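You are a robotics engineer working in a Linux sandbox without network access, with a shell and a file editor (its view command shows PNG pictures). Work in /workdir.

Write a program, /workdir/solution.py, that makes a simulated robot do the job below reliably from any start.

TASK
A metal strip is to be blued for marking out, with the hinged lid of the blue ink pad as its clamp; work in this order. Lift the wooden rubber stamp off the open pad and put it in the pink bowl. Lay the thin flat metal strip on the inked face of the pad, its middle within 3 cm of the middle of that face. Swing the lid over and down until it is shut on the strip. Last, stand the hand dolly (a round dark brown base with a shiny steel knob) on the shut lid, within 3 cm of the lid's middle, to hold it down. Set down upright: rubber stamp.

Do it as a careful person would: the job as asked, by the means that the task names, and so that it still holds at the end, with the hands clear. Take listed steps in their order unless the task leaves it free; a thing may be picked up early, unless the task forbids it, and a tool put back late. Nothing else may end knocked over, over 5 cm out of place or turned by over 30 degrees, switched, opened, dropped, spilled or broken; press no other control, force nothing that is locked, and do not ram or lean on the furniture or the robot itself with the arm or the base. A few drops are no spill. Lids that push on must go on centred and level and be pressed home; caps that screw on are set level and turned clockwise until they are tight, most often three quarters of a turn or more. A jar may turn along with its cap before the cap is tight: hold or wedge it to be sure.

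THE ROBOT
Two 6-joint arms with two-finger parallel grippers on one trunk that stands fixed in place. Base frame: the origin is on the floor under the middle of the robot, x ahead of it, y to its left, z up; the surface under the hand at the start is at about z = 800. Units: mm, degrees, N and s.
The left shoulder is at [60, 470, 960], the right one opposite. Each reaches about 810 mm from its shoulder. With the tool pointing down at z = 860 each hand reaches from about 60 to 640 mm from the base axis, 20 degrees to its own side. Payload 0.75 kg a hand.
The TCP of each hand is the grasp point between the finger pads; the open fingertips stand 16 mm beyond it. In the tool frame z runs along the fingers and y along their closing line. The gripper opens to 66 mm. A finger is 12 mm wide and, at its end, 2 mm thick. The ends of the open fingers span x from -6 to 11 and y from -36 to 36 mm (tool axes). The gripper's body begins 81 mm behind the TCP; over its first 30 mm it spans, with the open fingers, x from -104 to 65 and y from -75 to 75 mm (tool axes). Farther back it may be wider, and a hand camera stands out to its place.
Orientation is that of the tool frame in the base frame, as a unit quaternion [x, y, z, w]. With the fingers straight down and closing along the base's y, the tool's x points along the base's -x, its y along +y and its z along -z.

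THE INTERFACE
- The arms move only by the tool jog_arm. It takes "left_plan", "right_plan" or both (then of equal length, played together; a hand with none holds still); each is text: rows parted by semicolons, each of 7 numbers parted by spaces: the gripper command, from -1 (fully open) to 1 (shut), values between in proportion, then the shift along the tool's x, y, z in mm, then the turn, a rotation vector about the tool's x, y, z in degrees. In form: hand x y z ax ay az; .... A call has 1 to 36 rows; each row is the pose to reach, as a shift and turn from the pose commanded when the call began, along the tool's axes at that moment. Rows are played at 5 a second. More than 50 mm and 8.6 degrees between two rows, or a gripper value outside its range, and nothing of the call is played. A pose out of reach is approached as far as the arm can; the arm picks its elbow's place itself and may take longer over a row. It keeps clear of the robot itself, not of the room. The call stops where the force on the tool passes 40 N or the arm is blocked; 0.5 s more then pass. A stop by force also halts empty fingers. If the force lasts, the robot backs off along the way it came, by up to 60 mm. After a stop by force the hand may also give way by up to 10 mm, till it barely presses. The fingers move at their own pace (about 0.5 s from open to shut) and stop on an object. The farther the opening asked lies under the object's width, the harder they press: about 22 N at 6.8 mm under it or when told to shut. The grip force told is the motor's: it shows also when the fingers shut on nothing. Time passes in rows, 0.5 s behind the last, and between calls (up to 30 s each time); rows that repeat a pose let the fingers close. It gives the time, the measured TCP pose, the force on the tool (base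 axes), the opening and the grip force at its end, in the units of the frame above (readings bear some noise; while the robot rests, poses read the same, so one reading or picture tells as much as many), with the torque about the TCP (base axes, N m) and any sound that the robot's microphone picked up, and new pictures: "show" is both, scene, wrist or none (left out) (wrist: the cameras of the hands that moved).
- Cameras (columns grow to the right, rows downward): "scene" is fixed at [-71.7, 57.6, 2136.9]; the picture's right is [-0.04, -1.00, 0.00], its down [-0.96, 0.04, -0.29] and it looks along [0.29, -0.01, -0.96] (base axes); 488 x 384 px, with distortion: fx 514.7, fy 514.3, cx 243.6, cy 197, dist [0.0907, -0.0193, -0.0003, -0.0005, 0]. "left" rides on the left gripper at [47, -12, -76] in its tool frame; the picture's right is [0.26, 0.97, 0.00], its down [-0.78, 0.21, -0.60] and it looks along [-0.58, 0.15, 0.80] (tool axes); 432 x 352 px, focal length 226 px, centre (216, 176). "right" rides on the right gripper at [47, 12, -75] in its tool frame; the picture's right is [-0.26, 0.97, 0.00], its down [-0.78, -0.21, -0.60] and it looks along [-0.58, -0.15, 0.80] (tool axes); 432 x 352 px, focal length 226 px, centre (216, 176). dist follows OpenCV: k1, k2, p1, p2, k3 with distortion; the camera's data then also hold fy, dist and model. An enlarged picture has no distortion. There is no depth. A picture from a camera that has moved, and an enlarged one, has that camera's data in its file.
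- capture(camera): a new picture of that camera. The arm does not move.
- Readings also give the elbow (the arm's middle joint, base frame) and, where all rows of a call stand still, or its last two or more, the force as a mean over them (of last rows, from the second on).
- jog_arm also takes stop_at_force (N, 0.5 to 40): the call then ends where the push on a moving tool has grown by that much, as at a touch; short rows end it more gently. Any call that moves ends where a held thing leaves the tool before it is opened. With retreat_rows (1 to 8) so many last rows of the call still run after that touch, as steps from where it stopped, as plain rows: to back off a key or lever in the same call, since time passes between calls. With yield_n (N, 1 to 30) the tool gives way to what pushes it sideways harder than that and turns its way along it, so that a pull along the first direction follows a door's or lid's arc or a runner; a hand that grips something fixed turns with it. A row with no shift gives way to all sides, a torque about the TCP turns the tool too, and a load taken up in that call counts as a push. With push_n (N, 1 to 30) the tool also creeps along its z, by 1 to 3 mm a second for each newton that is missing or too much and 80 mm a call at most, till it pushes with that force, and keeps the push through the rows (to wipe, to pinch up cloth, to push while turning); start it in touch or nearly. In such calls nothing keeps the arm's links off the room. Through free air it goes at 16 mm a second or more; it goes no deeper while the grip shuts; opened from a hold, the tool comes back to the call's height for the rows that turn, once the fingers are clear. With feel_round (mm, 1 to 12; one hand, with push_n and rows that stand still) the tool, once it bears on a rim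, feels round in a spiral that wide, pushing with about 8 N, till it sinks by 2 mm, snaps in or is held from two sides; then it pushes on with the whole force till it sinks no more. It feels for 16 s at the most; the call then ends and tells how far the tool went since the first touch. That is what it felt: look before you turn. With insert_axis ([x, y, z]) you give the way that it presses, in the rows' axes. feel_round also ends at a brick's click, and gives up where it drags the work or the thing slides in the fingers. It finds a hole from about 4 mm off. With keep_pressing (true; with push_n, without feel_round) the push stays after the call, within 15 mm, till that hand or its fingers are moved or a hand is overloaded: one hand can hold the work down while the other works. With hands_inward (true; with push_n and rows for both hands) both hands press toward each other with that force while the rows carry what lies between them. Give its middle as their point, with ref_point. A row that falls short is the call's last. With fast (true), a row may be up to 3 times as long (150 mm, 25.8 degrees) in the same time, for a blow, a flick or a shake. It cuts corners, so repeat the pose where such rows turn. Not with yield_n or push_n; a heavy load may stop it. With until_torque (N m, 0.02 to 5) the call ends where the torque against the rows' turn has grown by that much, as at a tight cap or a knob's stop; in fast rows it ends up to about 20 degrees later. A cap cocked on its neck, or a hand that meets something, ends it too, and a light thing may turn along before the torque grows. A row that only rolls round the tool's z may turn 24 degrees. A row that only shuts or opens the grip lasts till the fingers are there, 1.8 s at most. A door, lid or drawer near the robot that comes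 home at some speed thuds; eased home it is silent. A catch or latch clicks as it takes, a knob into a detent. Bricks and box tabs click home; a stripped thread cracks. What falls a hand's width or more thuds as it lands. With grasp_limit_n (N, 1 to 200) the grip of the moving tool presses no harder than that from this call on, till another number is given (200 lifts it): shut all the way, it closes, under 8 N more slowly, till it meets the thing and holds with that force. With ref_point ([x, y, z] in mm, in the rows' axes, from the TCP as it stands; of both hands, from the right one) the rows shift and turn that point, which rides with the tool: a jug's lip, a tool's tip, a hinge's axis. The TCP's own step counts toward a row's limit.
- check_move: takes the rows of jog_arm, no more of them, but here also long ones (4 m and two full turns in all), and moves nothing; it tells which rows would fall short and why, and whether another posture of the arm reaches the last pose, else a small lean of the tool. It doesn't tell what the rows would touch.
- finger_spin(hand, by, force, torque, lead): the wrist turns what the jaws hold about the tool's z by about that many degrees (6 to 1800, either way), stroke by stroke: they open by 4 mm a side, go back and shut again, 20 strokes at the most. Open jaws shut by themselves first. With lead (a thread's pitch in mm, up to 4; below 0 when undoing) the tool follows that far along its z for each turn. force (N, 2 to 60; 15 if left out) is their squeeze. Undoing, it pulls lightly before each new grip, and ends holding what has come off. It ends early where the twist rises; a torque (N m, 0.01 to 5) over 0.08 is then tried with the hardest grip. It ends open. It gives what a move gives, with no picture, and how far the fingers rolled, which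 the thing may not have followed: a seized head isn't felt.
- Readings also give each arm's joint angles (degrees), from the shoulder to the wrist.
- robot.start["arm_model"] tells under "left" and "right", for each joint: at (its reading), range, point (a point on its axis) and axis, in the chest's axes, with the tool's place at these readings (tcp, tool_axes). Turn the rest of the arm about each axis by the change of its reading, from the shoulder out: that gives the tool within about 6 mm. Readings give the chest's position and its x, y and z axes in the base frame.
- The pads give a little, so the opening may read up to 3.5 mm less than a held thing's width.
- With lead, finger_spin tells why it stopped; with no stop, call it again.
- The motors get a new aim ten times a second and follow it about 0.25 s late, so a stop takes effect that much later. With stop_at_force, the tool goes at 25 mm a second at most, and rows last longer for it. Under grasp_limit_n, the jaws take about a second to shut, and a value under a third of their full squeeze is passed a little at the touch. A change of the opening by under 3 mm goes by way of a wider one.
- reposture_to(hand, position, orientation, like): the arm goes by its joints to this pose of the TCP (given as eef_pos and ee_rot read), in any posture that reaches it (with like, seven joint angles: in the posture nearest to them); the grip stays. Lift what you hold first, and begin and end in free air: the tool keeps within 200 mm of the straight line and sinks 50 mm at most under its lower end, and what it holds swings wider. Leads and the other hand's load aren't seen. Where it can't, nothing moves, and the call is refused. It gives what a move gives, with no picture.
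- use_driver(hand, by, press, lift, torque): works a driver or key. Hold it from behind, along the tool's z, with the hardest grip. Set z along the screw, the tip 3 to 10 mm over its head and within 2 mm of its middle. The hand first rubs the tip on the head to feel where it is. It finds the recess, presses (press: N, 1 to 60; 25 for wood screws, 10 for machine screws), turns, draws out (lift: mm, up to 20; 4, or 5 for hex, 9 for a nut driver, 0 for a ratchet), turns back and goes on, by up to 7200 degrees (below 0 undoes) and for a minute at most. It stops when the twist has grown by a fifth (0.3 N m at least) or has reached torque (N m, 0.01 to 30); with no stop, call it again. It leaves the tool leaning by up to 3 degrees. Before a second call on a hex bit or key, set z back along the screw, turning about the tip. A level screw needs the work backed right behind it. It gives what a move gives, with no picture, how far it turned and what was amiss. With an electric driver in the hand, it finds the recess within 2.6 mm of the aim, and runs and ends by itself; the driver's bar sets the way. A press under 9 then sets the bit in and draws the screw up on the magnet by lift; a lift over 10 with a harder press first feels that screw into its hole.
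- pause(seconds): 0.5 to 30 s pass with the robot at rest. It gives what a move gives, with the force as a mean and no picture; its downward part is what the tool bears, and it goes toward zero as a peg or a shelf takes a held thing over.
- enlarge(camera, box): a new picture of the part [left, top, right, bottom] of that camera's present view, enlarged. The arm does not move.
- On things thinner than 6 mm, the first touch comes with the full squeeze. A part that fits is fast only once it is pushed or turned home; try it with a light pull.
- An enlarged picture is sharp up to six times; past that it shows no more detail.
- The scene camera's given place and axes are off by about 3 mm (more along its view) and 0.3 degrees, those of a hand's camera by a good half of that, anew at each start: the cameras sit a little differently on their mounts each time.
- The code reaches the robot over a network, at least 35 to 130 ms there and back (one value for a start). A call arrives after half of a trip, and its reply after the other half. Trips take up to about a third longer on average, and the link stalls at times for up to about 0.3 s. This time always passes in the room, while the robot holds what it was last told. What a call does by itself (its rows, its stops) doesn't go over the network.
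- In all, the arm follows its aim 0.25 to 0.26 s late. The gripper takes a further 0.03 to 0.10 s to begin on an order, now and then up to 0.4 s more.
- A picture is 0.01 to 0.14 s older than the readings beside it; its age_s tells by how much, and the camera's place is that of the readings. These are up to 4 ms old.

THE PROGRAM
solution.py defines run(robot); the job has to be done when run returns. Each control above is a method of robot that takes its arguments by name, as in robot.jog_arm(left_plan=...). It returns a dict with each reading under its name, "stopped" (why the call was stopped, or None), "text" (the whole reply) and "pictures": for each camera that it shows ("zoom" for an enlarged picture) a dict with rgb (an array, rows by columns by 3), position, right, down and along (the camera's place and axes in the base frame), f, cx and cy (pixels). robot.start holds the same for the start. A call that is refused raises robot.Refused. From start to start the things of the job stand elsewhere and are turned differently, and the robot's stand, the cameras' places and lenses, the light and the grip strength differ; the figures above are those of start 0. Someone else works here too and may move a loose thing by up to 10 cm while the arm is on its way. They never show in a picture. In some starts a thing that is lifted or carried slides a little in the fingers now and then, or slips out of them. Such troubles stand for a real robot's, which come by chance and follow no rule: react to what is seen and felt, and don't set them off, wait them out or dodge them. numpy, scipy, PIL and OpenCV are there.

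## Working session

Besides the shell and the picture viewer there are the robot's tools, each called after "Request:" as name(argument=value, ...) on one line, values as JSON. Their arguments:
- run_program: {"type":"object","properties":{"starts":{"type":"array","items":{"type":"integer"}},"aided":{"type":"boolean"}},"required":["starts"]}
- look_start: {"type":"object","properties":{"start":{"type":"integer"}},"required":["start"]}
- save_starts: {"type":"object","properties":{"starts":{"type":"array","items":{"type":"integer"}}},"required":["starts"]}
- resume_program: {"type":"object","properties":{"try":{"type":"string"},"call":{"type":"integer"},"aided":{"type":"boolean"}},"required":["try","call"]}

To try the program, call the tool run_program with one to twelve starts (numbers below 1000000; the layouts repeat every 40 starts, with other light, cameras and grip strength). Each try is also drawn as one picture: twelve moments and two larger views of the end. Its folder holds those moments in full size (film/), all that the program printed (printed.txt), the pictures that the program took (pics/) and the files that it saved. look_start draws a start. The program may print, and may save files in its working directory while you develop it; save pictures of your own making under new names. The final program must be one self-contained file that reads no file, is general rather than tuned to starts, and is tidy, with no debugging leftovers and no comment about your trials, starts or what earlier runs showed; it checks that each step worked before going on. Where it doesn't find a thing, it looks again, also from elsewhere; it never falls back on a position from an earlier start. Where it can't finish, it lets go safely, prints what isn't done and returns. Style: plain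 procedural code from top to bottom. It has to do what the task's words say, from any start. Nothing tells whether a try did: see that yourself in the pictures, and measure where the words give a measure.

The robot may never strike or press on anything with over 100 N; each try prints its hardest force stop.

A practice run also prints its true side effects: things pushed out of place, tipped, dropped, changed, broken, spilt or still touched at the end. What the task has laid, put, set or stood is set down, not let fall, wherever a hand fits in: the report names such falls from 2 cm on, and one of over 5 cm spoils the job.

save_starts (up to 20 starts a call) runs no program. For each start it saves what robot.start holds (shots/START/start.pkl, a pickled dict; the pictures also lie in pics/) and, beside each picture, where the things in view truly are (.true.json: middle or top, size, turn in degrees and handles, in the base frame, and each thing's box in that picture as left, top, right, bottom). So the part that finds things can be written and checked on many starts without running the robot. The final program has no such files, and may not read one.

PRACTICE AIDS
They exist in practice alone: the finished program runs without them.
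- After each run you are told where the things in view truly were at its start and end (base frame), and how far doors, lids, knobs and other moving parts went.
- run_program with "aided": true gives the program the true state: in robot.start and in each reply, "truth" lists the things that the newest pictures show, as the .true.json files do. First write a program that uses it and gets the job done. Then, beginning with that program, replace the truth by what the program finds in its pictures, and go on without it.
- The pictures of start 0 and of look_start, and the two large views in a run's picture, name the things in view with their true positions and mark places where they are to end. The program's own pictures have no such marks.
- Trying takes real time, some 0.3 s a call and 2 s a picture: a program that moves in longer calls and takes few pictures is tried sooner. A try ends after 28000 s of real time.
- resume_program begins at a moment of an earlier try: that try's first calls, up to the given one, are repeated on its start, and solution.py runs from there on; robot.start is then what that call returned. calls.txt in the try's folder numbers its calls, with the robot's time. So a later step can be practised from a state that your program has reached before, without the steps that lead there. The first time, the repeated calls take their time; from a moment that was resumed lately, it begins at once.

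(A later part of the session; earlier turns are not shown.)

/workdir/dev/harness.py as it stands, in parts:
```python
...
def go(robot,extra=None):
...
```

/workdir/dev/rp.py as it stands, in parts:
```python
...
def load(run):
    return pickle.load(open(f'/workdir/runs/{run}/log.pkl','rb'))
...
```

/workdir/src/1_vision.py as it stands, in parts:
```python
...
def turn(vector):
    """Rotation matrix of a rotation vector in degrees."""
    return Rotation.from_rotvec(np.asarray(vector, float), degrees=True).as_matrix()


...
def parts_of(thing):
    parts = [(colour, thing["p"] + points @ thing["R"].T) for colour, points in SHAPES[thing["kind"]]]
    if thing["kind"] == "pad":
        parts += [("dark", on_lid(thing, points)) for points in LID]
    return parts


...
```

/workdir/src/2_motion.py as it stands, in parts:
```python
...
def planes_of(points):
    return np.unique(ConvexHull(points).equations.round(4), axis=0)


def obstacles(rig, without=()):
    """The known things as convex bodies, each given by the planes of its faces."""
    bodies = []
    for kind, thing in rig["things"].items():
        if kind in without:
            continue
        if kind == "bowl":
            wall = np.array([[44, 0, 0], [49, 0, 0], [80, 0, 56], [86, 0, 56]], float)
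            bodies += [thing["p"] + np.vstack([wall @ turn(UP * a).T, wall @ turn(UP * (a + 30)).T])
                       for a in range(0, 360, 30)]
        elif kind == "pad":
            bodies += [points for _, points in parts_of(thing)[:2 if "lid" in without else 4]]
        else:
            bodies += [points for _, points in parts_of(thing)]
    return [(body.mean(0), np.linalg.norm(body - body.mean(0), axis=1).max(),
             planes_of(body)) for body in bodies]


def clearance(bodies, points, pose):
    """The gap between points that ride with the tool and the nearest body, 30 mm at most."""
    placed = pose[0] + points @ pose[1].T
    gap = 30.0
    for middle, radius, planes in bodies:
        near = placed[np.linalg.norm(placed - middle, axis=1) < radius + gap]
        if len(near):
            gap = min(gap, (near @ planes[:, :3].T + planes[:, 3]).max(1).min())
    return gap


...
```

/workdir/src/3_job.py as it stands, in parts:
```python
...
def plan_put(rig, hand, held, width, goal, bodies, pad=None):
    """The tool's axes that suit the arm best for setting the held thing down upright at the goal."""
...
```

```bash
cd /workdir && cat src/3_job.py; cat dev/harness.py; cat dev/tp.py
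```

```text
# ---------------------------------------------------------------- looking

KINDS = ("pad", "bowl", "stamp", "strip", "dolly")
FACE, LID_TOP, BOWL_FLOOR = 13.0, HINGE[2] + LID_THICK, 4.0
GOOD_MATCH = 0.6


def take_view(rig, camera):
    view = make_view(rig["robot"].capture(camera=camera)["pictures"][camera], rig["tint"].get(camera))
    rig["tint"].setdefault(camera, view["tint"])
    return view


def close_view(rig, wide, place):
    """An enlarged scene picture of the table around a place; its grain goes into the map."""
    height, width = wide["rgb"].shape[:2]
    half = min(190 * wide["f"][0] / np.linalg.norm(place - wide["p"]), height / 2) * np.array([width / height, 1])
    middle = np.clip(project(wide, place), half, [width, height] - half)
    reply = rig["robot"].enlarge(camera="scene", box=[int(value) for value in (*(middle - half), *(middle + half))])
    view = make_view(reply["pictures"]["zoom"], wide["tint"])
    grain, valid = grain_seen(view)
    rig["map"][valid] = grain[valid]
    return view


def foot_height(rig, thing):
    """The height of the surface on which the thing rests."""
    pad, bowl = rig["things"].get("pad"), rig["things"].get("bowl")
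    if thing["kind"] in ("pad", "bowl"):
        return TABLE
    if pad and (np.abs((thing["p"] - pad["p"]) @ pad["R"])[:2] < (36, 55)).all():
        return TABLE + (FACE if pad["lid"] > 30 else LID_TOP)
    if bowl and flat_distance(thing["p"], bowl["p"]) < 60:
        return TABLE + BOWL_FLOOR
    return TABLE


def refit(rig, view, thing):
    """Fit the thing anew, resting on whatever is under it."""
    resting = dict(thing, p=np.r_[thing["p"][:2], foot_height(rig, thing)])
    return fit(view, resting, slack_of(thing["kind"], 10))


def survey(rig):
    """Park the hands and find the things with the scene camera."""
    for hand in HANDS:
        park(rig, hand)
    rig["wide"], closer = take_view(rig, "scene"), []
    for kind in KINDS:
        rig["things"].pop(kind, None)
        if kind == "strip" and rig["things"].get("pad", {"lid": 180})["lid"] < 75:
            continue
        thing = search(rig["wide"], kind, TABLE)
        if thing:
            thing = refit(rig, rig["wide"], thing)
            view = next((view for view in closer if in_picture(view, project(view, thing["p"]), 95)), None)
            if view is None:
                view = close_view(rig, rig["wide"], thing["p"])
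                closer.append(view)
            thing = refit(rig, view, thing)
            note("  scene", kind, thing["p"], heading(thing["R"][:, 0]), thing["lid"], thing["match"])
            if thing["match"] > GOOD_MATCH:
                rig["things"][kind] = thing


def hand_view(rig, hand):
    """A picture from the hand's camera. Where the grain tells its true place, that corrects the tool's pose."""
    arm, view = rig[hand], take_view(rig, hand)
    p, R = read_pose(rig, hand)
    lever, axes = view["p"] - p, view["R"]
    fingers = finger_points(rig["now"][hand + "_width"])
    view["fingers"] = [planes_of((fingers[fingers[:, 1] * side > 0] @ R.T - lever) @ axes) - [0, 0, 0, 1]
                       for side in (-1, 1)]
    view.update(p=p + arm["shift"] + arm["twist"] @ lever, R=arm["twist"] @ axes)
    located = locate_camera(rig["map"], view)
    if located:
        arm["twist"] = located["R"] @ axes.T
        arm["shift"] = located["p"] - arm["twist"] @ lever - p
    note("  locate", hand, located and located["support"], arm["shift"], turn_of(arm["twist"]))
    return dict(located or view, located=bool(located))


def sight(view, thing):
    """The thing as the hand's camera sees it near its expected place, or None."""
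    yaw = 0 if thing["kind"] in ("bowl", "dolly") else 6
    slack = [8, 8, 1.5, 0, 0, yaw, 0] if view["located"] else [8, 8, 6, 1.5, 1.5, yaw, 0]
    seen = max((fit(view, thing, slack, reaches) for reaches in ((8, 5, 3, 2, 2), (28, 16, 8, 5, 3, 2))),
               key=lambda thing: thing["match"])
    note("  sight", thing["kind"], seen["p"] - thing["p"], turn_of(seen["R"] @ thing["R"].T), seen["match"])
    return seen if seen["match"] > GOOD_MATCH and np.linalg.norm(seen["p"] - thing["p"]) < 25 else None


def approach(rig, hand, pose):
    """Come to a pose from above, stopping on the way to locate the hand where its camera sees the table."""
    p, R = pose
    to_upright = swing_to(R[:, 2], -UP)
    above = raised((p, turn(unit(to_upright) * max(0.0, np.linalg.norm(to_upright) - 32)) @ R),
                   max(0.0, TABLE + 150 - p[2]))
    inward = unit((rig[hand]["shoulder"] - p) * [1, 1, 0])
    above = min(((above[0] + inward * back, above[1]) for back in range(0, 160, 10)),
                key=lambda pose: strain(rig[hand], [pose]))
    rig[hand]["opening"] = OPEN
    if not move(rig, hand, [above], 30):
        return False
    hand_view(rig, hand)
    path = clear_path(obstacles(rig), gripper_points(OPEN), tool_pose(rig, hand), pose)
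    return settle(rig, hand, path[-1], 5, 20, path[1:-1])


# ---------------------------------------------------------------- planning grips

def holding_pose(thing, held):
    """The tool's pose in which the thing lies as held, that is, as given in tool axes."""
    R = thing["R"] @ held["R"].T
    return thing["p"] - R @ held["p"], R


def in_tool(thing, pose):
    return dict(thing, p=(thing["p"] - pose[0]) @ pose[1], R=pose[1].T @ thing["R"])


def from_tool(held, pose):
    return dict(held, p=pose[0] + pose[1] @ held["p"], R=pose[1] @ held["R"])


def grips(rig, hand, thing):
    """Ways to grip the thing, as (cost, tool pose, width between the fingers)."""
    for lean in range(0, 58, 4):
        if thing["kind"] == "strip":
            for quarter, along in [(90, 0), (90, -10), (90, 10), (270, 0), (270, -10), (270, 10), (0, 0), (180, 0)]:
                R = tool_axes(heading(thing["R"][:, 0]) + quarter, lean)
                point = thing["p"] + thing["R"][:, 1] * along - R @ [2.5 + min(lean / 6, 3), 0, TIP]
                point[2] = thing["p"][2] - (R @ TIP_CORNER)[2]
                yield (lean + abs(along), (point, R), 16.0) if quarter % 180 else (lean + 25, (point, R), 50.0)
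        else:
            knob = thing["p"] + thing["R"] @ GRIP_POINT[thing["kind"]]
            for aside in (0, -20, 20, -45, 45):
                R = tool_axes(azimuth_to(rig, hand, knob) + aside, lean)
                yield lean + abs(aside) / 3, (knob - R @ [2.5, 0, 4], R), KNOB_WIDTH[thing["kind"]]


def goal_on(base, kind):
    """Where a thing is to rest on the bowl or the pad."""
    return base["p"] + base["R"][:, 2] * {"stamp": BOWL_FLOOR, "strip": FACE, "dolly": LID_TOP}[kind]


def put_pose(held, R, goal, pad=None):
    """The tool's pose with axes R that rests the held thing on the goal; on a pad's face, away from its lid."""
    thing = from_tool(held, (np.zeros(3), R))
    points = np.vstack([points for _, points in parts_of(thing)] + [thing["p"]])
    if pad and held["kind"] == "strip":
        room = 28 - np.abs((points - thing["p"]) @ pad["R"][:, 0]).max()
        goal = goal - pad["R"][:, 0] * np.clip(room, 0, 8)
    return goal - np.r_[thing["p"][:2], points[:, 2].min()], R


def plan_put(rig, hand, held, width, goal, bodies, pad=None):
    """The tool's axes that suit the arm best for setting the held thing down upright at the goal."""
    level, points = held["R"].T, gripper_points(width + RELEASE[held["kind"]])
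    facing = heading(np.cross(level[:, 1], UP))
    tips, price = ((0, 6, 12, 18, 24), 0.6) if held["kind"] == "strip" else ((0, -3, 3, -6, 6), 6)
    choices = sorted((abs(aside) / 5 + abs(tip) * price, aside, tip)
                     for aside in (0, -20, 20, -40, 40, -65, 65) for tip in tips)
    best = None
    for cost, aside, tip in choices:
        if best and best["cost"] <= cost:
            break
        R = turn(UP * (azimuth_to(rig, hand, goal) + aside - facing)) @ level @ turn([0, -tip, 0])
        pose = put_pose(held, R, goal, pad)
        cost += strain(rig[hand], [pose, raised(pose, HOVER[held["kind"]])])
        if np.isfinite(cost):
            best = cheapest([best, {"cost": cost + crowding(clearance(bodies, points, pose)), "R": R}])
    return best


def plan_carry(rig, thing, goal, pad=None):
    """The hand and the grip that carry the thing to the goal with the least trouble, or None."""
    bodies = obstacles(rig, [thing["kind"]])
    choices = [(cost + strain(rig[hand], [pose, stand_off(pose, 70), raised(pose, 40)]), hand, pose, width)
               for hand in HANDS for cost, pose, width in grips(rig, hand, thing)]
    best = None
    for cost, hand, pose, width in sorted(choices, key=lambda choice: choice[0]):
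        if cost >= (best["cost"] if best else np.inf):
            break
        opening = min(OPEN, width + (20 if thing["kind"] == "strip" else 30))
        cost += crowding(min(clearance(bodies, gripper_points(opening), stand_off(pose, back)) for back in (0, 25)))
        held = in_tool(thing, pose)
        put = cost < (best["cost"] if best else np.inf) and plan_put(rig, hand, held, width, goal, bodies, pad)
        if put:
            best = cheapest([best, {"cost": cost + put["cost"], "hand": hand, "held": held, "width": width,
                                    "opening": opening, "goal": goal, "put": put["R"]}])
    return best


def free_spots(rig, view, near):
    """Places with bare table all around them, the nearest first."""
    grid = level_grid(MAP_CORNER, MAP_SIZE, 5, TABLE)
    bare = sample(view["is"]["wood"] + view["is"]["orange"] * 0.5, project(view, grid)) > 0.3
    room = 5 * cv2.distanceTransform(cv2.medianBlur(bare.astype(np.uint8), 3), cv2.DIST_L2, 3)
    spots = grid[::8, ::8][room[::8, ::8] > 60]
    return sorted((spot for spot in spots if all(flat_distance(spot, thing["p"]) > 75
                                                 for thing in rig["things"].values())),
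                  key=lambda spot: flat_distance(spot, near))


def plan_relay(rig, thing, goal, pad):
    """A first carry to a free spot from which a second one reaches the goal."""
    plans = []
    for spot in free_spots(rig, rig["wide"], np.array([400.0, 0.0]))[:8]:
        first = plan_carry(rig, thing, spot)
        second = first and plan_carry(rig, from_tool(first["held"], put_pose(first["held"], first["put"], spot)),
                                      goal, pad)
        if second:
            plans.append(dict(first, cost=first["cost"] + second["cost"] / 2 + 30, relay=True))
    return cheapest(plans)


# ---------------------------------------------------------------- picking and placing

KNOB_WIDTH = {"stamp": 28.0, "dolly": 36.0}
RELEASE = {"stamp": 22.0, "strip": 7.0, "dolly": 22.0}
HOVER = {"stamp": 60.0, "strip": 35.0, "dolly": 30.0}
BASE = {"stamp": "bowl", "strip": "pad", "dolly": "pad"}


def pick(rig, thing, plan):
    """Grip a thing, correcting by the hand's camera on the way down. True if the fingers hold it."""
    hand, hover = plan["hand"], 10 if thing["kind"] == "strip" else 0
    note("pick", thing["kind"], hand, plan["cost"], "z", holding_pose(thing, plan["held"])[1][:, 2] * 100, plan["put"][:, 2] * 100, plan["width"], plan["goal"])
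    if not approach(rig, hand, stand_off(holding_pose(thing, plan["held"]), 70)):
        return False
    thing = sight(hand_view(rig, hand), thing)
    rig[hand]["opening"] = plan["opening"]
    for attempt in range(4):
        if not thing:
            return False
        pose = raised(holding_pose(thing, plan["held"]), hover)
        miss = pose[0] - tool_pose(rig, hand)[0]
        if np.hypot(*miss[:2]) < 2.5 and abs(miss[2]) < 4 or attempt == 3:
            break
        if not settle(rig, hand, pose, 2, 10):
            return False
        thing = sight(hand_view(rig, hand), thing)
    note("  miss", miss)
    if hover:
        touch_down(rig, hand, 20)
    width = set_fingers(rig, hand, 0.0, 4)
    note("  width", width, rig["now"][hand + "_gripper_force"])
    held = in_tool(thing, tool_pose(rig, hand))
    rig["held"] = dict(held, p=held["p"] * [1, 0, 1] + plan["held"]["p"] * [0, 1, 0])
    return -6 < width - plan["width"] < 4


def check_hold(rig, plan, view):
    """Measure how the thing now sits in the fingers. True if it is still there."""
    hand = plan["hand"]
    pose = tool_pose(rig, hand)
    seen = fit(view, from_tool(rig["held"], pose), [4, 4, 4, 6, 6, 6, 0], (12, 8, 5, 3, 2))
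    note("  hold", in_tool(seen, pose)["p"] + in_tool(seen, pose)["R"] @ GRIP_POINT[seen["kind"]], turn_of(in_tool(seen, pose)["R"] @ rig["held"]["R"].T), seen["match"], rig["now"][hand + "_width"])
    if seen["match"] > GOOD_MATCH:
        rig["held"] = in_tool(seen, pose)
    return rig["now"][hand + "_width"] > plan["width"] / 4


def carry_to(rig, plan, goal, pad):
    """Carry the held thing to above the goal. Returns the hand's view there and the put, or None."""
    hand, held = plan["hand"], rig["held"]
    bodies = obstacles(rig, [held["kind"]])
    put = plan_put(rig, hand, held, plan["width"], goal, bodies, pad)
    load = np.vstack([points for _, points in parts_of(held)])
    points = np.vstack([gripper_points(plan["width"]), load, (load + np.roll(load, 1, 0)) / 2])
    above = raised(put_pose(held, put["R"] if put else plan["put"], goal, pad), HOVER[held["kind"]])
    move(rig, hand, clear_path(bodies, points, tool_pose(rig, hand), above), 20)
    view = hand_view(rig, hand)
    return view if check_hold(rig, plan, view) else None


def set_down(rig, plan, goal, pad):
    """Lower the held thing until it rests on the goal."""
    hand = plan["hand"]
    put = plan_put(rig, hand, rig["held"], plan["width"], goal, obstacles(rig, [rig["held"]["kind"]]), pad)
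    pose = put_pose(rig["held"], put["R"] if put else tool_pose(rig, hand)[1], goal, pad)
    settle(rig, hand, raised(pose, 8), 3, 10, [(np.r_[pose[0][:2], tool_pose(rig, hand)[0][2]], pose[1])])
    touched = touch_down(rig, hand, 14)
    note("  touch", touched, tool_pose(rig, hand)[0] - pose[0], "tilt", tilt_of(from_tool(rig["held"], tool_pose(rig, hand))))


def let_go(rig, hand, extra):
    """Open the fingers a little and draw the hand back."""
    set_fingers(rig, hand, min(OPEN, rig["now"][hand + "_width"] + extra), 4)
    move(rig, hand, [stand_off(tool_pose(rig, hand), 60)], 12)
    rig[hand]["opening"] = OPEN


def deliver(rig, plan):
    """Carry the held thing to its base, which may have been moved meanwhile, or to the planned relay spot."""
    hand, kind = plan["hand"], rig["held"]["kind"]
    move(rig, hand, [raised(tool_pose(rig, hand), 22)], 8)
    if not check_hold(rig, plan, hand_view(rig, hand)):
        return
    if plan.get("relay"):
        if carry_to(rig, plan, plan["goal"], None):
            set_down(rig, plan, plan["goal"], None)
        return
    base = rig["things"][BASE[kind]]
    view = carry_to(rig, plan, goal_on(base, kind), base)
    if view:
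        base = rig["things"][BASE[kind]] = sight(view, base) or base
        set_down(rig, plan, goal_on(base, kind), base)


def bring(rig, kind):
    """One try at bringing a thing to its base."""
    thing, base = rig["things"][kind], rig["things"][BASE[kind]]
    plan = plan_carry(rig, thing, goal_on(base, kind), base)
    if not plan or plan["cost"] > 80:
        plan = cheapest([plan, plan_relay(rig, thing, goal_on(base, kind), base)])
    if plan:
        if pick(rig, thing, plan):
            deliver(rig, plan)
        let_go(rig, plan["hand"], RELEASE[kind])


# ---------------------------------------------------------------- the lid

def pushing_axes(pad, azimuth, lean):
    """Tool axes with this lean, rolled so that the fingers' flank lies square against the lid's edge."""
    z = tool_axes(azimuth, lean)[:, 2]
    x = unit(np.cross(pad["R"][:, 1], z))
    return np.c_[x, np.cross(z, x), z]


def flank_angle(pad, R):
    """The angle of the lid at which it is parallel to the fingers' flank."""
    flank = R @ [-FLANK, 0, 1] @ pad["R"]
    return np.degrees(np.arctan2(-flank[2], flank[0]))


def lid_pose(pad, R, angle, overlap, gap):
    """The pose in which the shut fingers reach overlap mm past the lid's tab, gap mm off it."""
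    parallel = flank_angle(pad, R)
    along = turn([0, min(angle - parallel, 0), 0]) @ (R @ [-FLANK, 0, 1] @ pad["R"])
    offset = along * overlap + turn([0, min(angle, parallel), 0]) @ UP * gap
    return on_lid(pad, [-LID_LENGTH - TAB_LENGTH, 0, LID_THICK], angle) + pad["R"] @ offset - R @ TIP_CORNER, R


def lid_path(pad, first, last):
    """Poses behind the lid's tab and on through one stroke.

    A lid that leans back is drawn upright by fingers that rise as they go, or the light pad would slide.
    From there on they follow it down to just above the pad.
    """
    if pad["lid"] > UPRIGHT:
        return [lid_pose(pad, first, pad["lid"], 30, gap) for gap in (16, 4)] + [
            lid_pose(pad, first, pad["lid"] - 32, 10, 0)]
    return [lid_pose(pad, first, pad["lid"], 18, gap) for gap in (16, 4)] + [
        lid_pose(pad, turn(turn_of(last @ first.T) * share) @ first, pad["lid"] * (1 - share) + min(5, pad["lid"]) * share,
                 16 + 10 * share, 0) for share in np.linspace(0.1, 1, 10)]


def plan_lid(rig):
    """The hand, and the steepest tool axes that it can take at the start and the end of the next stroke."""
    pad, bodies, points = rig["things"]["pad"], obstacles(rig, ["pad", "strip"]), gripper_points(0)
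    plans = []
    for hand in HANDS:
        firsts, lasts = [], []
        for lean in range(0, 64, 4):
            for aside in (0, -12, 12, -24, 24, -36, 36)[:7 if lean else 1]:
                R = pushing_axes(pad, azimuth_to(rig, hand, pad["p"]) + aside, lean)
                path = lid_path(pad, R, R)
                cost = max(0.0, 76 - flank_angle(pad, R)) * (2 if pad["lid"] > UPRIGHT else 0.5) + lean / 3
                for poses, choices in ((path[:3], firsts), (path[:1:-3], lasts)):
                    effort = cost + strain(rig[hand], poses)
                    if np.isfinite(effort):
                        gap = min(clearance(bodies, points, pose) for pose in poses)
                        choices.append({"cost": effort + crowding(gap), "R": R})
        first, last = cheapest(firsts), cheapest(lasts)
        if first and last:
            plans.append({"cost": first["cost"] + last["cost"] / 2, "hand": hand, "first": first["R"], "last": last["R"]})
    return cheapest(plans)


def swing_lid(rig):
    """One stroke toward shutting the lid."""
    plan, pad = plan_lid(rig), rig["things"]["pad"]
    if not plan:
        return
    hand, axes = plan["hand"], (plan["first"], plan["last"])
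    note("lid", hand, plan["cost"], "first", axes[0][:, 2] * 100, flank_angle(pad, axes[0]), "last", axes[1][:, 2] * 100, TRUTH())
    tab = on_lid(pad, [-LID_LENGTH, 0, 0])
    if not approach(rig, hand, (tab + UP * 55 - pad["R"][:, 0] * 45, plan["first"])):
        return
    seen = sight(hand_view(rig, hand), pad)
    if not seen:
        return
    set_fingers(rig, hand, 0.0)
    start = lid_path(seen, *axes)[0]
    if settle(rig, hand, start, 3, 12, [stand_off(start, 25)]):
        path = lid_path(sight(hand_view(rig, hand), seen) or seen, *axes)
        settle(rig, hand, path[1], 1.5, 4)
        note("  start", tool_pose(rig, hand)[0] - path[1][0], TRUTH())
        if move(rig, hand, path[2:], 2.5 if pad["lid"] > UPRIGHT else 4) and pad["lid"] <= UPRIGHT:
            touch_down(rig, hand, 18)
        note("  end", tool_pose(rig, hand)[0] - path[-1][0], TRUTH())
    move(rig, hand, [stand_off(tool_pose(rig, hand), 50)], 12)
    rig[hand]["opening"] = OPEN


# ---------------------------------------------------------------- the job

UPRIGHT, SHUT = 103.0, 6.0
STEPS = {"stamp": "the stamp does not stand in the bowl", "strip": "the strip does not lie on the pad",
         "lid": "the lid is not shut", "dolly": "the dolly does not stand on the lid"}


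def steps_left(rig):
    """The steps that the last survey does not show as done, in their order."""
    pad, bowl, stamp, strip, dolly = (rig["things"].get(kind) for kind in KINDS)
    if pad and pad["lid"] >= 75:
        corners = strip and (parts_of(strip)[0][1] - pad["p"]) @ pad["R"]
        rig["strip laid"] = bool(strip and flat_distance(strip["p"], pad["p"]) < 22
                                 and (np.abs(corners[:, :2]) < (34, 53)).all())
    done = {"stamp": stamp and bowl and flat_distance(stamp["p"], bowl["p"]) < 30 and tilt_of(stamp) < 10,
            "strip": rig.get("strip laid"),
            "lid": pad and pad["lid"] < SHUT,
            "dolly": dolly and pad and flat_distance(dolly["p"], pad["p"]) < 18 and tilt_of(dolly) < 10}
    return [step for step in STEPS if not done[step]]


def run(robot):
    rig = make_rig(robot)
    tries = dict.fromkeys(STEPS, 0)
    survey(rig)
    while (left := steps_left(rig)) and tries[left[0]] < 4:
        step = left[0]
        tries[step] += 1
        note("STEP", step, tries[step], "clock", rig["now"]["clock"])
        if step == "lid" and "pad" in rig["things"]:
            swing_lid(rig)
        elif step != "lid" and step in rig["things"] and BASE[step] in rig["things"]:
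            bring(rig, step)
        survey(rig)
    for step in left:
        print("Not done:", STEPS[step])
import pickle,io,contextlib,traceback,numpy as np,sys,os,re,glob
np.set_printoptions(suppress=True,linewidth=200)
class Spy:
    def __init__(s,r,first=None):
        s.r=r; s.start=r.start; s.Refused=r.Refused
        if 'arm_model' not in s.start: s.start={**first,**r.start}
        s.log=[('start',{},s.start)]
    def __getattr__(s,n):
        f=getattr(s.r,n)
        def g(**k):
            o=f(**k); s.log.append((n,k,o))
            if o.get('stopped'): print('!! stopped',len(s.log)-1,o['stopped'])
            for l in o['text'].split('\n'):
                if n=='jog_arm' and not l.startswith(('clock','left_','right_','chest')) and 'joints allow' not in l and not l.startswith(('stops so far','stopped in')): print('!!',len(s.log)-1,l[:170])
            return o
        return g
def truth(robot):
    if 'truth' not in robot.start: return ''
    T=robot.capture(camera='scene')['truth']; T=T['things'] if isinstance(T,dict) and 'things' in T else T
    if isinstance(T,dict): T=[t for v in T.values() for t in (v['things'] if isinstance(v,dict) else v)]
    T={t['name']:t for t in T}
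    a,b=T.get('ink pad',{}),T.get('ink pad lid',{})
    return a.get('centre'),a.get('yaw'),a.get('tilt'),b.get('now')
def go(robot,extra=None):
    first=None
    if 'arm_model' not in robot.start:
        n=re.search(r'start(\d+)',os.getcwd()).group(1)
        first=pickle.load(open(sorted(glob.glob(f'/workdir/runs/*_start{n}/log.pkl'))[-1],'rb'))[0][2]
    spy=Spy(robot,first); ns={'SPY':spy,'TRUTH':lambda:truth(robot)}
    src=''.join(open(f).read() for f in sorted(glob.glob('/workdir/src/*.py')))
    open('all.py','w').write(src)
    with open('debug.txt','w') as f, contextlib.redirect_stdout(f):
        try:
            exec(compile(src,'all.py','exec'),ns)
            if extra: exec(extra,ns)
            ns['run'](spy)
        except Exception: traceback.print_exc(file=f); traceback.print_exc(limit=-1)
    pickle.dump(spy.log,open('log.pkl','wb'))
exec(open('dev/rp.py').read())
import time
L=lambda R:int(round(np.degrees(np.arccos(np.clip(-R[2,2],-1,1)))))
for s in map(int,sys.argv[1:]):
    S=pickle.load(open(f'shots/{s}/start.pkl','rb')); T={t['name']:t.get('centre',t.get('top')) for t in json.load(open(f'shots/{s}/pics/000_scene.true.json'))['things']}
    rig=make_rig(types.SimpleNamespace(start=S)); t0=time.time(); rig['wide']=make_view(S['pictures']['scene']); th=rig['things']
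    for k,n,z in (('pad','ink pad',800),('stamp','rubber stamp',813),('strip','aluminium offcut',800),('dolly','hand dolly',800),('bowl','pink bowl',800)):
        th[k]=make_thing(k,[*T[n][:2],z],lid=120.6*(k=='pad'))
    o=f'{s:2d}'
    def carry(k):
        b=th[BASE[k]]; g=goal_on(b,k); p=plan_carry(rig,th[k],g,b); o=f' {k} '
        sh=lambda p:'None' if not p else f"{p['hand'][0]} c{p['cost']:3.0f} {L(holding_pose(th[k],p['held'])[1]):2d}/{L(p['put']):2d}"+(' long' if p['width']==50 else '')
        o+=sh(p)
        if not p or p['cost']>80:
            p=plan_relay(rig,th[k],g,b); o+=' RELAY '+sh(p)+str(p and p['goal'])
        th[k]['p']=g; return o
    def lid():
        p=plan_lid(rig); return ' None' if not p else f" {p['hand'][0]} c{p['cost']:3.0f} {L(p['first'])} f{90-flank_angle(th['pad'],p['first']):.0f}/{L(p['last'])}"
    o+=carry('stamp')+' |'+carry('strip')+' | lid'+lid(); th['pad']['lid']=95; o+=lid(); th['pad']['lid']=0
    o+=' |'+carry('dolly')
    print(o,f'{time.time()-t0:.1f}s')
```

```bash
cd /workdir && cat dev/rp.py; cat dev/m.py; cat dev/tv.py; python3 -c "
import json
d=json.load(open('shots/0/pics/000_scene.true.json'))
for t in d['things']: print(t)
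"; ls runs | tail -20
```

```text
"""offline helpers: load a run, rebuild views"""
import pickle,glob,sys,types,json
for f in sorted(glob.glob('/workdir/src/*.py')): exec(open(f).read())
np.set_printoptions(suppress=True,linewidth=200,precision=1)
def load(run):
    return pickle.load(open(f'/workdir/runs/{run}/log.pkl','rb'))
def pics(log):
    return [(i,c,o['pictures'][c]) for i,(n,k,o) in enumerate(log) if n in('capture','enlarge') for c in o['pictures']]
def build_map(log,upto=10**9):
    m=np.zeros(MAP_GRID.shape[:2],np.float32); tint=None
    for i,c,p in pics(log):
        if i>upto: break
        if c=='scene' and tint is None: tint=make_view(p)['tint']
        if c=='zoom':
            g,v=grain_seen(make_view(p,tint)); m[v]=g[v]
    return m
def draw(view,things=(),lines=(),scale=2,crop=None,gamma=0.7):
    im=cv2.resize((255*(view['rgb'][:,:,::-1]/255.)**gamma).astype(np.uint8),None,fx=scale,fy=scale,interpolation=cv2.INTER_CUBIC)
    P=lambda pts:((project(view,np.array(pts,float))+0.5)*scale-0.5).round().astype(np.int32)
    for t in things:
        for _,pts in parts_of(t): cv2.polylines(im,[cv2.convexHull(P(pts))],True,(0,255,0),1)
    for pts,col in lines:
        q=P(pts)
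        if len(q)==8:
            for a in range(8):
                for b in (1,2,4):
                    if not a&b: cv2.line(im,tuple(map(int,q[a])),tuple(map(int,q[a|b])),col,1)
        else:
            for a in q: cv2.circle(im,tuple(map(int,a)),2,col,-1)
    if crop is not None:
        c=P([crop[0]])[0]; w,h=crop[1:]; im=cv2.getRectSubPix(im,(w,h),(float(c[0]),float(c[1])))
    return im
"""montage: python3 dev/m.py run cols name1 name2 ... (names are picture numbers or fNN for film)"""
import sys,glob,cv2,numpy as np
run=sys.argv[1]; cols=int(sys.argv[2]); ims=[]
for n in sys.argv[3:]:
    r=run
    if ':' in n: r,n=n.split(':')
    f=glob.glob(f'runs/{r}/film/{n[1:]}*.png' if n[0]=='f' else f'runs/{r}/pics/{int(n):03d}_*.png')[0]
    im=cv2.imread(f)
    if 'left' in f or 'right' in f: im=np.ascontiguousarray(im[::-1,::-1])
    im=cv2.resize(im,(400,320),interpolation=cv2.INTER_AREA); cv2.putText(im,f.split('/')[-1][:-4],(4,16),0,.5,(0,255,255),1); ims.append(im)
while len(ims)%cols: ims.append(ims[0]*0)
cv2.imwrite('dev/a.png',np.vstack([np.hstack(ims[i:i+cols]) for i in range(0,len(ims),cols)]))
import sys,json,pickle,time; exec(open('src/1_vision.py').read())
np.set_printoptions(suppress=True,linewidth=200,precision=1)
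N={'pad':'ink pad','stamp':'rubber stamp','strip':'aluminium offcut','dolly':'hand dolly','bowl':'pink bowl'}
for s in map(int,sys.argv[1:]):
    P=pickle.load(open(f'shots/{s}/start.pkl','rb'))['pictures']['scene']; T={t['name']:t.get('centre',t.get('top')) for t in json.load(open(f'shots/{s}/pics/000_scene.true.json'))['things']}
    t0=time.time(); v=make_view(P); o=f'{s:2d}'; off=None
    for k in N:
        t=search(v,k,813 if k=='stamp' else 800)
        if t is None: o+=f' {k} none';continue
        e=t['p'][:2]-T[N[k]][:2] if N[k] in T else np.zeros(2)*np.nan
        if off is None: off=e
        else: e=e-off
        o+=f" | {k} {e[0]:.1f},{e[1]:.1f} m{t['match']:.2f}"+(f" y{(heading(t['R'][:,0])+90)%(360 if k=='pad' else 180)-90:.0f}" if k in('pad','stamp','strip') else '')+(f" l{t['lid']:.0f}" if k=='pad' else '')
    print(o,f'{time.time()-t0:.1f}s')
{'name': 'rubber stamp', 'centre': [390.0, 107.0, 851.0], 'size': [62.0, 30.0, 76.0], 'yaw': -90.0, 'tilt': 0, 'foot_top_z': [813.0, 889.0], 'box': [209, 163, 233, 182]}
{'name': 'pink bowl', 'top': [531.0, -192.0, 804.0], 'size': [76.0, 76.0], 'yaw': 115.0}
{'name': 'aluminium offcut', 'centre': [311.0, 246.0, 801.0], 'size': [50.0, 16.0, 3.0], 'yaw': -90.0, 'tilt': 0, 'foot_top_z': [800.0, 803.0], 'box': [161, 204, 179, 211]}
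{'name': 'ink pad', 'centre': [400.0, 107.0, 806.0], 'size': [110.0, 72.0, 13.0], 'yaw': -90.0, 'tilt': 0, 'foot_top_z': [800.0, 813.0], 'box': [201, 160, 242, 187]}
{'name': 'ink pad lid', 'centre': [461.0, 107.0, 841.0], 'moves': 'turns', 'axis': [0.0, 1.0, 0.0], 'pivot': [437.0, 107.0, 811.0], 'now': 120.6, 'shut_open': [0.0, 170.0], 'box': [200, 135, 240, 161]}
{'name': 'hand dolly', 'centre': [286.0, 45.0, 831.0], 'size': [62.0, 62.0, 63.0], 'yaw': 48.0, 'tilt': 0, 'foot_top_z': [800.0, 863.0], 'box': [234, 201, 257, 225]}
{'name': 'wood chip', 'centre': [550.0, 277.0, 802.0], 'size': [16.0, 26.0, 5.0], 'yaw': -90.0, 'tilt': 0, 'foot_top_z': [800.0, 805.0]}
{'name': 'pink bowl', 'centre': [531.0, -192.0, 828.0], 'size': [168.0, 164.0, 56.0], 'yaw': 115.0, 'tilt': 0, 'foot_top_z': [800.0, 856.0], 'box': [298, 89, 361, 147]}
003_start3
004_start3
005_start3
005_start32
005_start9
006_start0
006_start3
007_start0
008_start0
009_start0
010_start0
011_start0
012_start18
012_start2
012_start5
012_start6
013_start3
014_start3
015_start18
016_start2
```

```bash
cd /workdir && python3 -c "
import json
for s in range(40):
    d=json.load(open(f'shots/{s}/pics/000_scene.true.json'))
    T={}
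    for t in d['things']:
        if 'centre' in t: T[t['name']]=t
    print(s,' '.join(f\"{n.split()[-1][:5]}({t['centre'][0]:.0f},{t['centre'][1]:.0f},{t.get('yaw','')})\" for n,t in T.items() if 'lid' not in n))
"
```

```text
0 stamp(390,107,-90.0) offcu(311,246,-90.0) pad(400,107,-90.0) dolly(286,45,48.0) chip(550,277,-90.0) bowl(531,-192,115.0)
1 stamp(490,113,-90.0) offcu(499,324,-90.0) pad(500,113,-90.0) dolly(324,5,-7.0) chip(650,283,-90.0)
2 stamp(561,-50,-90.0) offcu(582,106,-90.0) pad(571,-50,-90.0) dolly(353,-182,-114.0) bowl(699,-232,154.0)
3 stamp(341,100,-90.0) offcu(471,213,-90.0) pad(351,100,-90.0) dolly(303,-28,-83.0) bowl(514,-37,56.0) chip(501,270,-90.0)
4 stamp(512,50,-90.0) offcu(444,232,-90.0) pad(522,50,-90.0) dolly(392,-214,-29.0)
5 stamp(490,161,-90.0) offcu(580,303,-90.0) pad(500,161,-90.0) dolly(380,-41,87.0) bowl(614,-70,0.0) chip(650,331,-90.0)
6 stamp(624,150,-90.0) offcu(623,285,-90.0) pad(634,150,-90.0) dolly(478,138,27.0) bowl(595,-77,-78.0)
7 stamp(440,62,-90.0) offcu(409,240,-90.0) pad(450,62,-90.0) dolly(313,55,-180.0) chip(600,232,-90.0)
8 stamp(355,50,-90.0) offcu(275,100,-90.0) pad(365,50,-90.0) dolly(271,35,21.0) bowl(567,-172,17.0) chip(515,220,-90.0)
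9 stamp(490,11,-90.0) offcu(569,126,-90.0) pad(500,11,-90.0) dolly(352,-96,-5.0) chip(650,181,-90.0)
10 stamp(440,-16,-90.0) offcu(451,223,-90.0) pad(450,-16,-90.0) dolly(292,-101,-143.0) bowl(653,-169,144.0) chip(600,154,-90.0)
11 stamp(501,50,-90.0) offcu(594,184,-90.0) pad(511,50,-90.0) dolly(377,-184,25.0) chip(661,220,-90.0)
12 stamp(390,136,-90.0) offcu(326,308,-90.0) pad(400,136,-90.0) dolly(269,8,-83.0) bowl(531,-100,18.0) chip(550,306,-90.0)
13 stamp(372,0,-90.0) offcu(467,265,-90.0) pad(382,0,-90.0) dolly(271,-149,-163.0) bowl(596,-157,-63.0) chip(532,170,-90.0)
14 stamp(409,0,-90.0) offcu(522,121,-90.0) pad(419,0,-90.0) dolly(296,-159,2.0) chip(569,170,-90.0) bowl(527,-230,167.0)
15 stamp(490,100,-90.0) offcu(398,138,-90.0) pad(500,100,-90.0) dolly(411,-5,-95.0) chip(650,270,-90.0) bowl(617,-125,-131.0)
16 stamp(398,50,-90.0) offcu(310,132,-90.0) pad(408,50,-90.0) dolly(350,-98,12.0) bowl(586,-59,-62.0) chip(558,220,-90.0)
17 stamp(390,110,-90.0) offcu(403,348,-90.0) pad(400,110,-90.0) dolly(280,86,71.0) bowl(558,-135,-40.0) chip(550,280,-90.0)
18 stamp(548,50,-90.0) offcu(490,71,-90.0) pad(558,50,-90.0) dolly(363,-1,-176.0) bowl(644,-189,10.0)
19 stamp(280,0,-90.0) offcu(300,189,-90.0) pad(290,0,-90.0) dolly(273,-259,45.0) bowl(494,-168,150.0) chip(440,170,-90.0)
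20 stamp(390,184,-90.0) offcu(249,318,-90.0) pad(400,184,-90.0) dolly(315,80,0.0) bowl(586,24,-169.0) chip(550,354,-90.0)
21 stamp(440,117,-90.0) offcu(436,296,-90.0) pad(450,117,-90.0) dolly(368,-157,-102.0) chip(600,287,-90.0) bowl(628,-69,31.0)
22 stamp(479,-50,-90.0) offcu(441,109,-90.0) pad(489,-50,-90.0) dolly(343,-186,34.0) chip(639,120,-90.0) bowl(655,-196,-149.0)
23 stamp(474,50,-90.0) offcu(555,231,-90.0) pad(484,50,-90.0) dolly(358,-161,-118.0)
24 stamp(328,50,-90.0) offcu(355,267,-90.0) pad(338,50,-90.0) dolly(272,-195,-111.0) chip(488,220,-90.0) bowl(542,-162,-36.0)
25 stamp(337,100,-90.0) offcu(309,302,-90.0) pad(347,100,-90.0) dolly(312,-77,-52.0) chip(497,270,-90.0) bowl(516,-59,17.0)
26 stamp(560,-50,-90.0) offcu(650,178,-90.0) pad(570,-50,-90.0) dolly(433,-293,-139.0)
27 stamp(277,0,-90.0) offcu(209,268,-90.0) pad(287,0,-90.0) dolly(220,-221,-27.0) bowl(474,-180,45.0) chip(437,170,-90.0)
28 stamp(440,144,-90.0) offcu(453,280,-90.0) pad(450,144,-90.0) dolly(273,-66,100.0) chip(600,314,-90.0) bowl(598,-147,-116.0)
29 stamp(406,50,-90.0) offcu(387,187,-90.0) pad(416,50,-90.0) dolly(391,-68,-58.0) bowl(578,-119,175.0) chip(566,220,-90.0)
30 stamp(326,0,-90.0) offcu(357,292,-90.0) pad(336,0,-90.0) dolly(275,-223,6.0) chip(486,170,-90.0) bowl(551,-207,-38.0)
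31 stamp(402,100,-90.0) offcu(298,215,-90.0) pad(412,100,-90.0) dolly(289,-100,127.0) chip(562,270,-90.0) bowl(577,-52,39.0)
32 stamp(390,12,-90.0) offcu(509,151,-90.0) pad(400,12,-90.0) dolly(390,-124,180.0) chip(550,182,-90.0) bowl(582,-150,148.0)
33 stamp(282,0,-90.0) offcu(360,144,-90.0) pad(292,0,-90.0) dolly(239,-119,74.0) chip(442,170,-90.0) bowl(372,-190,-90.0)
34 stamp(493,-50,-90.0) offcu(568,21,-90.0) pad(503,-50,-90.0) dolly(312,-236,-142.0) bowl(670,-187,6.0)
35 stamp(530,50,-90.0) offcu(623,212,-90.0) pad(540,50,-90.0) dolly(443,-151,-119.0)
36 stamp(284,50,-90.0) offcu(369,253,-90.0) pad(294,50,-90.0) dolly(246,-111,89.0) chip(444,220,-90.0) bowl(477,-93,-166.0)
37 stamp(350,50,-90.0) offcu(403,261,-90.0) pad(360,50,-90.0) dolly(285,-124,33.0) bowl(539,-90,-60.0) chip(510,220,-90.0)
38 stamp(550,50,-90.0) offcu(492,117,-90.0) pad(560,50,-90.0) dolly(405,-159,-49.0)
39 stamp(377,0,-90.0) offcu(282,165,-90.0) pad(387,0,-90.0) dolly(304,-184,26.0) chip(537,170,-90.0) bowl(579,-126,83.0)
```

```bash
cd /workdir && python3 - <<'E'
import re
p='src/2_motion.py'; s=open(p).read()
old=s[s.index("def obstacles("):s.index("def clearance(")]
new='''def obstacles(rig, without=()):
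    """The known things as convex bodies, each given by the planes of its faces."""
    bodies = []
    for kind, thing in rig["things"].items():
        parts = [points for _, points in parts_of(thing)]
        if kind == "bowl":
            wall = np.array([[44, 0, 0], [49, 0, 0], [80, 0, 56], [86, 0, 56]], float)
            parts = [thing["p"] + np.vstack([wall @ turn(UP * a).T, wall @ turn(UP * (a + 30)).T])
                     for a in range(0, 360, 30)]
        names = ["pad", "pad", "lid", "lid"] if kind == "pad" else [kind] * len(parts)
        bodies += [part for part, name in zip(parts, names) if name not in without]
    return [(body.mean(0), np.linalg.norm(body - body.mean(0), axis=1).max(), planes_of(body)) for body in bodies]


'''
s=s.replace(old,new); open(p,'w').write(s)
p='src/3_job.py'; s=open(p).read()
s=s.replace('''def plan_put(rig, hand, held, width, goal, bodies, pad=None):
    """The tool's axes that suit the arm best for setting the held thing down upright at the goal."""
''','''def plan_put(rig, hand, held, width, goal, pad=None):
    """The tool's axes that suit the arm best for setting the held thing down upright at the goal."""
    bodies = obstacles(rig, [held["kind"], pad and "pad"])
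''')
s=s.replace("plan_put(rig, hand, held, width, goal, bodies, pad)","plan_put(rig, hand, held, width, goal, pad)")
s=s.replace('plan_put(rig, hand, held, plan["width"], goal, bodies, pad)','plan_put(rig, hand, held, plan["width"], goal, pad)')
s=s.replace('plan_put(rig, hand, rig["held"], plan["width"], goal, obstacles(rig, [rig["held"]["kind"]]), pad)','plan_put(rig, hand, rig["held"], plan["width"], goal, pad)')
s=s.replace('obstacles(rig, ["pad", "strip"])','obstacles(rig, ["pad", "lid", "strip"])')
open(p,'w').write(s)
open('solution.py','w').write('''import sys
sys.path.insert(0,'/workdir/dev')
import harness
def run(robot):
    harness.go(robot)
''')
E
time python3 dev/tp.py $(seq 0 39)
```

```text
 0 stamp r c 32 32/32 | strip l c  0  0/ 0 | lid l c  5 8 f15/0 l c  0 0 f14/0 | dolly l c  0  0/ 0 1.2s
 1 stamp r c 58 48/48 | strip l c  0  0/ 0 | lid l c 56 40 f30/16 l c 19 28 f23/16 | dolly l c  4  4/ 4 1.3s
 2 stamp r c 39 36/36 | strip l c 44 40/46 | lid r c184 52 f64/44 r c 53 48 f56/48 | dolly r c 38 28/28 0.9s
 3 stamp r c 24 24/24 | strip l c  0  0/ 0 | lid l c  0 0 f14/0 l c  0 0 f14/0 | dolly l c  4  0/ 0 1.2s
 4 stamp r c 49 48/48 | strip l c 11  0/18 | lid l c112 48 f50/40 l c 37 36 f43/40 | dolly r c 51 40/40 1.4s
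 5 stamp l c152 56/62 RELAY l c 50  0/ 0[400.  80. 800.] | strip l c  0  0/ 0 | lid l c 38 28 f25/8 l c 10 16 f20/8 | dolly l c 13 12/12 6.3s
 6 stamp l c125 56/59 RELAY l c 74 28/28[400.   0. 800.] | strip l c 28 28/28 | lid l c196 60 f69/40 l c 56 48 f59/48 | dolly l c 28 28/28 5.1s
 7 stamp r c 42 40/40 | strip l c  0  0/ 0 | lid l c 36 36 f23/16 l c 14 24 f19/16 | dolly l c  4  4/ 4 1.3s
 8 stamp r c 16 16/16 | strip l c  0  0/ 0 | lid l c  5 12 f14/0 l c  1 4 f14/0 | dolly l c  0  0/ 0 1.1s
 9 stamp r c 36 36/36 | strip l c 25 24/24 | lid l c116 48 f48/44 l c 37 40 f40/44 | dolly l c 24 24/24 1.1s
10 stamp r c 32 32/32 | strip l c 11  0/18 | lid r c 62 40 f31/28 r c 22 36 f21/28 | dolly r c 12 12/12 1.2s
11 stamp r c 37 36/36 | strip l c 25 24/24 | lid l c100 44 f46/36 l c 33 40 f35/36 | dolly r c 51 36/36 1.2s
12 stamp r c 43 40/40 | strip l c  0  0/ 0 | lid l c  0 0 f14/0 l c  0 0 f14/0 | dolly l c  0  0/ 0 1.2s
13 stamp r c 20 20/20 | strip l c  1  0/ 0 | lid l c 19 36 f16/16 l c 11 24 f15/16 | dolly r c  4  4/ 4 1.2s
14 stamp r c 12 12/12 | strip l c  8  8/ 8 | lid r c 38 48 f22/24 r c 17 32 f17/24 | dolly r c 12 12/12 1.0s
15 stamp r c 52 48/48 | strip l c  4  0/ 6 | lid l c 61 44 f32/20 l c 21 24 f30/20 | dolly l c 12 12/12 1.2s
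16 stamp r c 34 32/32 | strip l c  0  0/ 0 | lid l c 19 24 f17/8 l c  8 16 f16/8 | dolly r c 20 20/20 1.5s
17 stamp r c 32 32/32 | strip l c  0  0/ 0 | lid l c  5 8 f15/0 l c  0 0 f14/0 | dolly l c  0  0/ 0 1.2s
18 stamp r c 52 48/48 | strip l c 44 12/24 long | lid l c160 56 f61/48 l c 48 44 f52/44 | dolly l c 28 28/28 1.4s
19 stamp r c  0  0/ 0 | strip l c  0  0/ 0 | lid l c  3 8 f13/0 l c  1 0 f14/0 | dolly r c  0  0/ 0 1.1s
20 stamp l c 49 40/40 | strip l c  0  0/ 0 | lid l c  0 0 f14/0 l c  0 0 f14/0 | dolly l c  0  0/ 0 1.2s
21 stamp r c 44 44/44 | strip l c  0  0/ 0 | lid l c 20 20 f19/4 l c  6 8 f19/4 | dolly l c 44 40/40 1.6s
22 stamp r c 32 32/32 | strip l c 21  4/28 | lid r c 77 44 f38/28 r c 26 40 f26/28 | dolly r c 13 12/12 1.1s
23 stamp r c 37 36/36 | strip l c  7  0/12 | lid l c 73 48 f30/28 l c 24 28 f31/28 | dolly r c 41 32/32 1.4s
24 stamp r c 12 12/12 | strip l c  0  0/ 0 | lid l c  1 4 f14/0 l c  0 0 f14/0 | dolly r c 12 12/12 1.2s
25 stamp r c 24 24/24 | strip l c  0  0/ 0 | lid l c  0 0 f14/0 l c  0 0 f14/0 | dolly l c 13 12/12 1.3s
26 stamp r c 40 40/40 | strip l c 66 28/46 long | lid r c180 52 f61/44 r c 53 48 f56/48 | dolly r c 37 28/28 1.0s
27 stamp r c  0  0/ 0 | strip l c  0  0/ 0 | lid l c  3 8 f13/0 l c  0 0 f14/0 | dolly r c  0  0/ 0 1.1s
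28 stamp r c 55 48/48 | strip l c  0  0/ 0 | lid l c 14 16 f19/0 l c  2 4 f15/0 | dolly l c  8  8/ 8 1.3s
29 stamp r c 24 24/24 | strip l c  0  0/ 0 | lid l c 21 28 f18/12 l c 10 20 f16/8 | dolly l c 21 20/20 1.3s
30 stamp r c  4  4/ 4 | strip l c  0  0/ 0 | lid l c  8 20 f13/8 r c  5 12 f13/4 | dolly r c  0  0/ 0 1.1s
31 stamp r c 32 32/32 | strip l c  0  0/ 0 | lid l c  8 12 f16/0 l c  2 4 f15/0 | dolly l c 16 16/16 1.3s
32 stamp r c 20 20/20 | strip l c  2  0/ 0 | lid l c 23 36 f18/16 l c 12 24 f16/16 | dolly r c 12 12/12 1.2s
33 stamp r c  0  0/ 0 | strip l c  0  0/ 0 | lid l c  3 8 f13/0 l c  1 4 f13/0 | dolly r c 12  0/ 0 1.1s
34 stamp r c 36 36/36 | strip l c 67 52/52 | lid r c 93 44 f38/32 r c 30 36 f32/28 | dolly r c 16 16/16 1.0s
35 stamp r c 44 44/44 | strip l c 41 36/36 | lid l c133 52 f55/44 l c 42 40 f48/40 | dolly r c 54 44/44 1.3s
36 stamp r c  8  8/ 8 | strip l c  0  0/ 0 | lid l c  0 0 f14/0 l c  0 0 f14/0 | dolly r c  4  4/ 4 1.1s
37 stamp r c 20 20/20 | strip l c  0  0/ 0 | lid l c  5 12 f14/0 l c  1 4 f14/0 | dolly r c 13 12/12 1.3s
38 stamp r c 48 48/48 | strip l c 25  4/22 | lid l c163 56 f61/48 l c 49 48 f51/40 | dolly l c 52 48/48 1.4s
39 stamp r c 21 20/20 | strip l c  4  0/ 6 | lid r c 20 36 f16/16 r c 11 24 f15/16 | dolly r c  6  4/ 4 1.2s
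real	0m58.165s
user	0m57.926s
sys	0m0.272s
```

```bash
cd /workdir && sed -i 's/((0, 6, 12, 18, 24), 0.6)/((0, 6, 12, 18, 24), 1.5)/' src/3_job.py
```

```text
(no output)
```

Request:
run_program(starts=[0,6], aided=true)

```text
start 0: the program ran to its end; ended at 192 s after 140 calls; force stops 1, the hardest at 40 N; side effects: none; picture: runs/017_start0/film.png
truly, at the start (base frame, mm): rubber stamp middle [390.0, 107.0, 851.0], turned -90.0 degrees; pink bowl top [531.0, -192.0, 804.0], turned 115.0 degrees; aluminium offcut middle [311.0, 246.0, 801.0], turned -90.0 degrees; ink pad middle [400.0, 107.0, 806.0], turned -90.0 degrees; ink pad lid middle [461.0, 107.0, 841.0], turned to 120.6 degrees (shut 0.0, open 170.0); hand dolly middle [286.0, 45.0, 831.0], turned 48.0 degrees; wood chip middle [550.0, 277.0, 802.0], turned -90.0 degrees; pink bowl middle [531.0, -192.0, 828.0], turned 115.0 degrees
truly, at the end (base frame, mm): rubber stamp middle [530.0, -193.0, 842.0], turned -120.0 degrees; pink bowl top [532.0, -191.0, 804.0], turned 115.0 degrees; ink pad middle [403.0, 105.0, 806.0], turned -90.0 degrees; ink pad lid middle [402.0, 105.0, 817.0], turned to 0.6 degrees (shut 0.0, open 170.0); hand dolly middle [405.0, 105.0, 850.0], turned 57.0 degrees; wood chip middle [550.0, 277.0, 802.0], turned -90.0 degrees
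truly, parts that move: ink pad lid turns from 0 (shut) to 170 (open) degrees: 120.6 at the start, 0.2 to 121.5 on the way, 0.6 at the end

start 6: the program ran to its end; ended at 228 s after 172 calls; force stops 0; side effects: none; picture: runs/017_start6/film.png
truly, at the start (base frame, mm): rubber stamp middle [624.0, 150.0, 851.0], turned -90.0 degrees; pink bowl top [595.0, -77.0, 804.0], turned -78.0 degrees; aluminium offcut middle [623.0, 285.0, 801.0], turned -90.0 degrees; ink pad middle [634.0, 150.0, 806.0], turned -90.0 degrees; ink pad lid middle [695.0, 150.0, 841.0], turned to 120.6 degrees (shut 0.0, open 170.0); hand dolly middle [478.0, 138.0, 831.0], turned 27.0 degrees; pink bowl middle [595.0, -77.0, 828.0], turned -78.0 degrees
truly, at the end (base frame, mm): rubber stamp middle [588.0, -79.0, 842.0], turned -126.0 degrees; ink pad middle [615.0, 153.0, 806.0], turned -86.0 degrees; ink pad lid middle [614.0, 153.0, 817.0], turned to 0.6 degrees (shut 0.0, open 170.0); hand dolly middle [612.0, 153.0, 850.0], turned 37.0 degrees
truly, parts that move: ink pad lid turns from 0 (shut) to 170 (open) degrees: 120.6 at the start, 0.3 to 121.2 on the way, 0.6 at the end
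```

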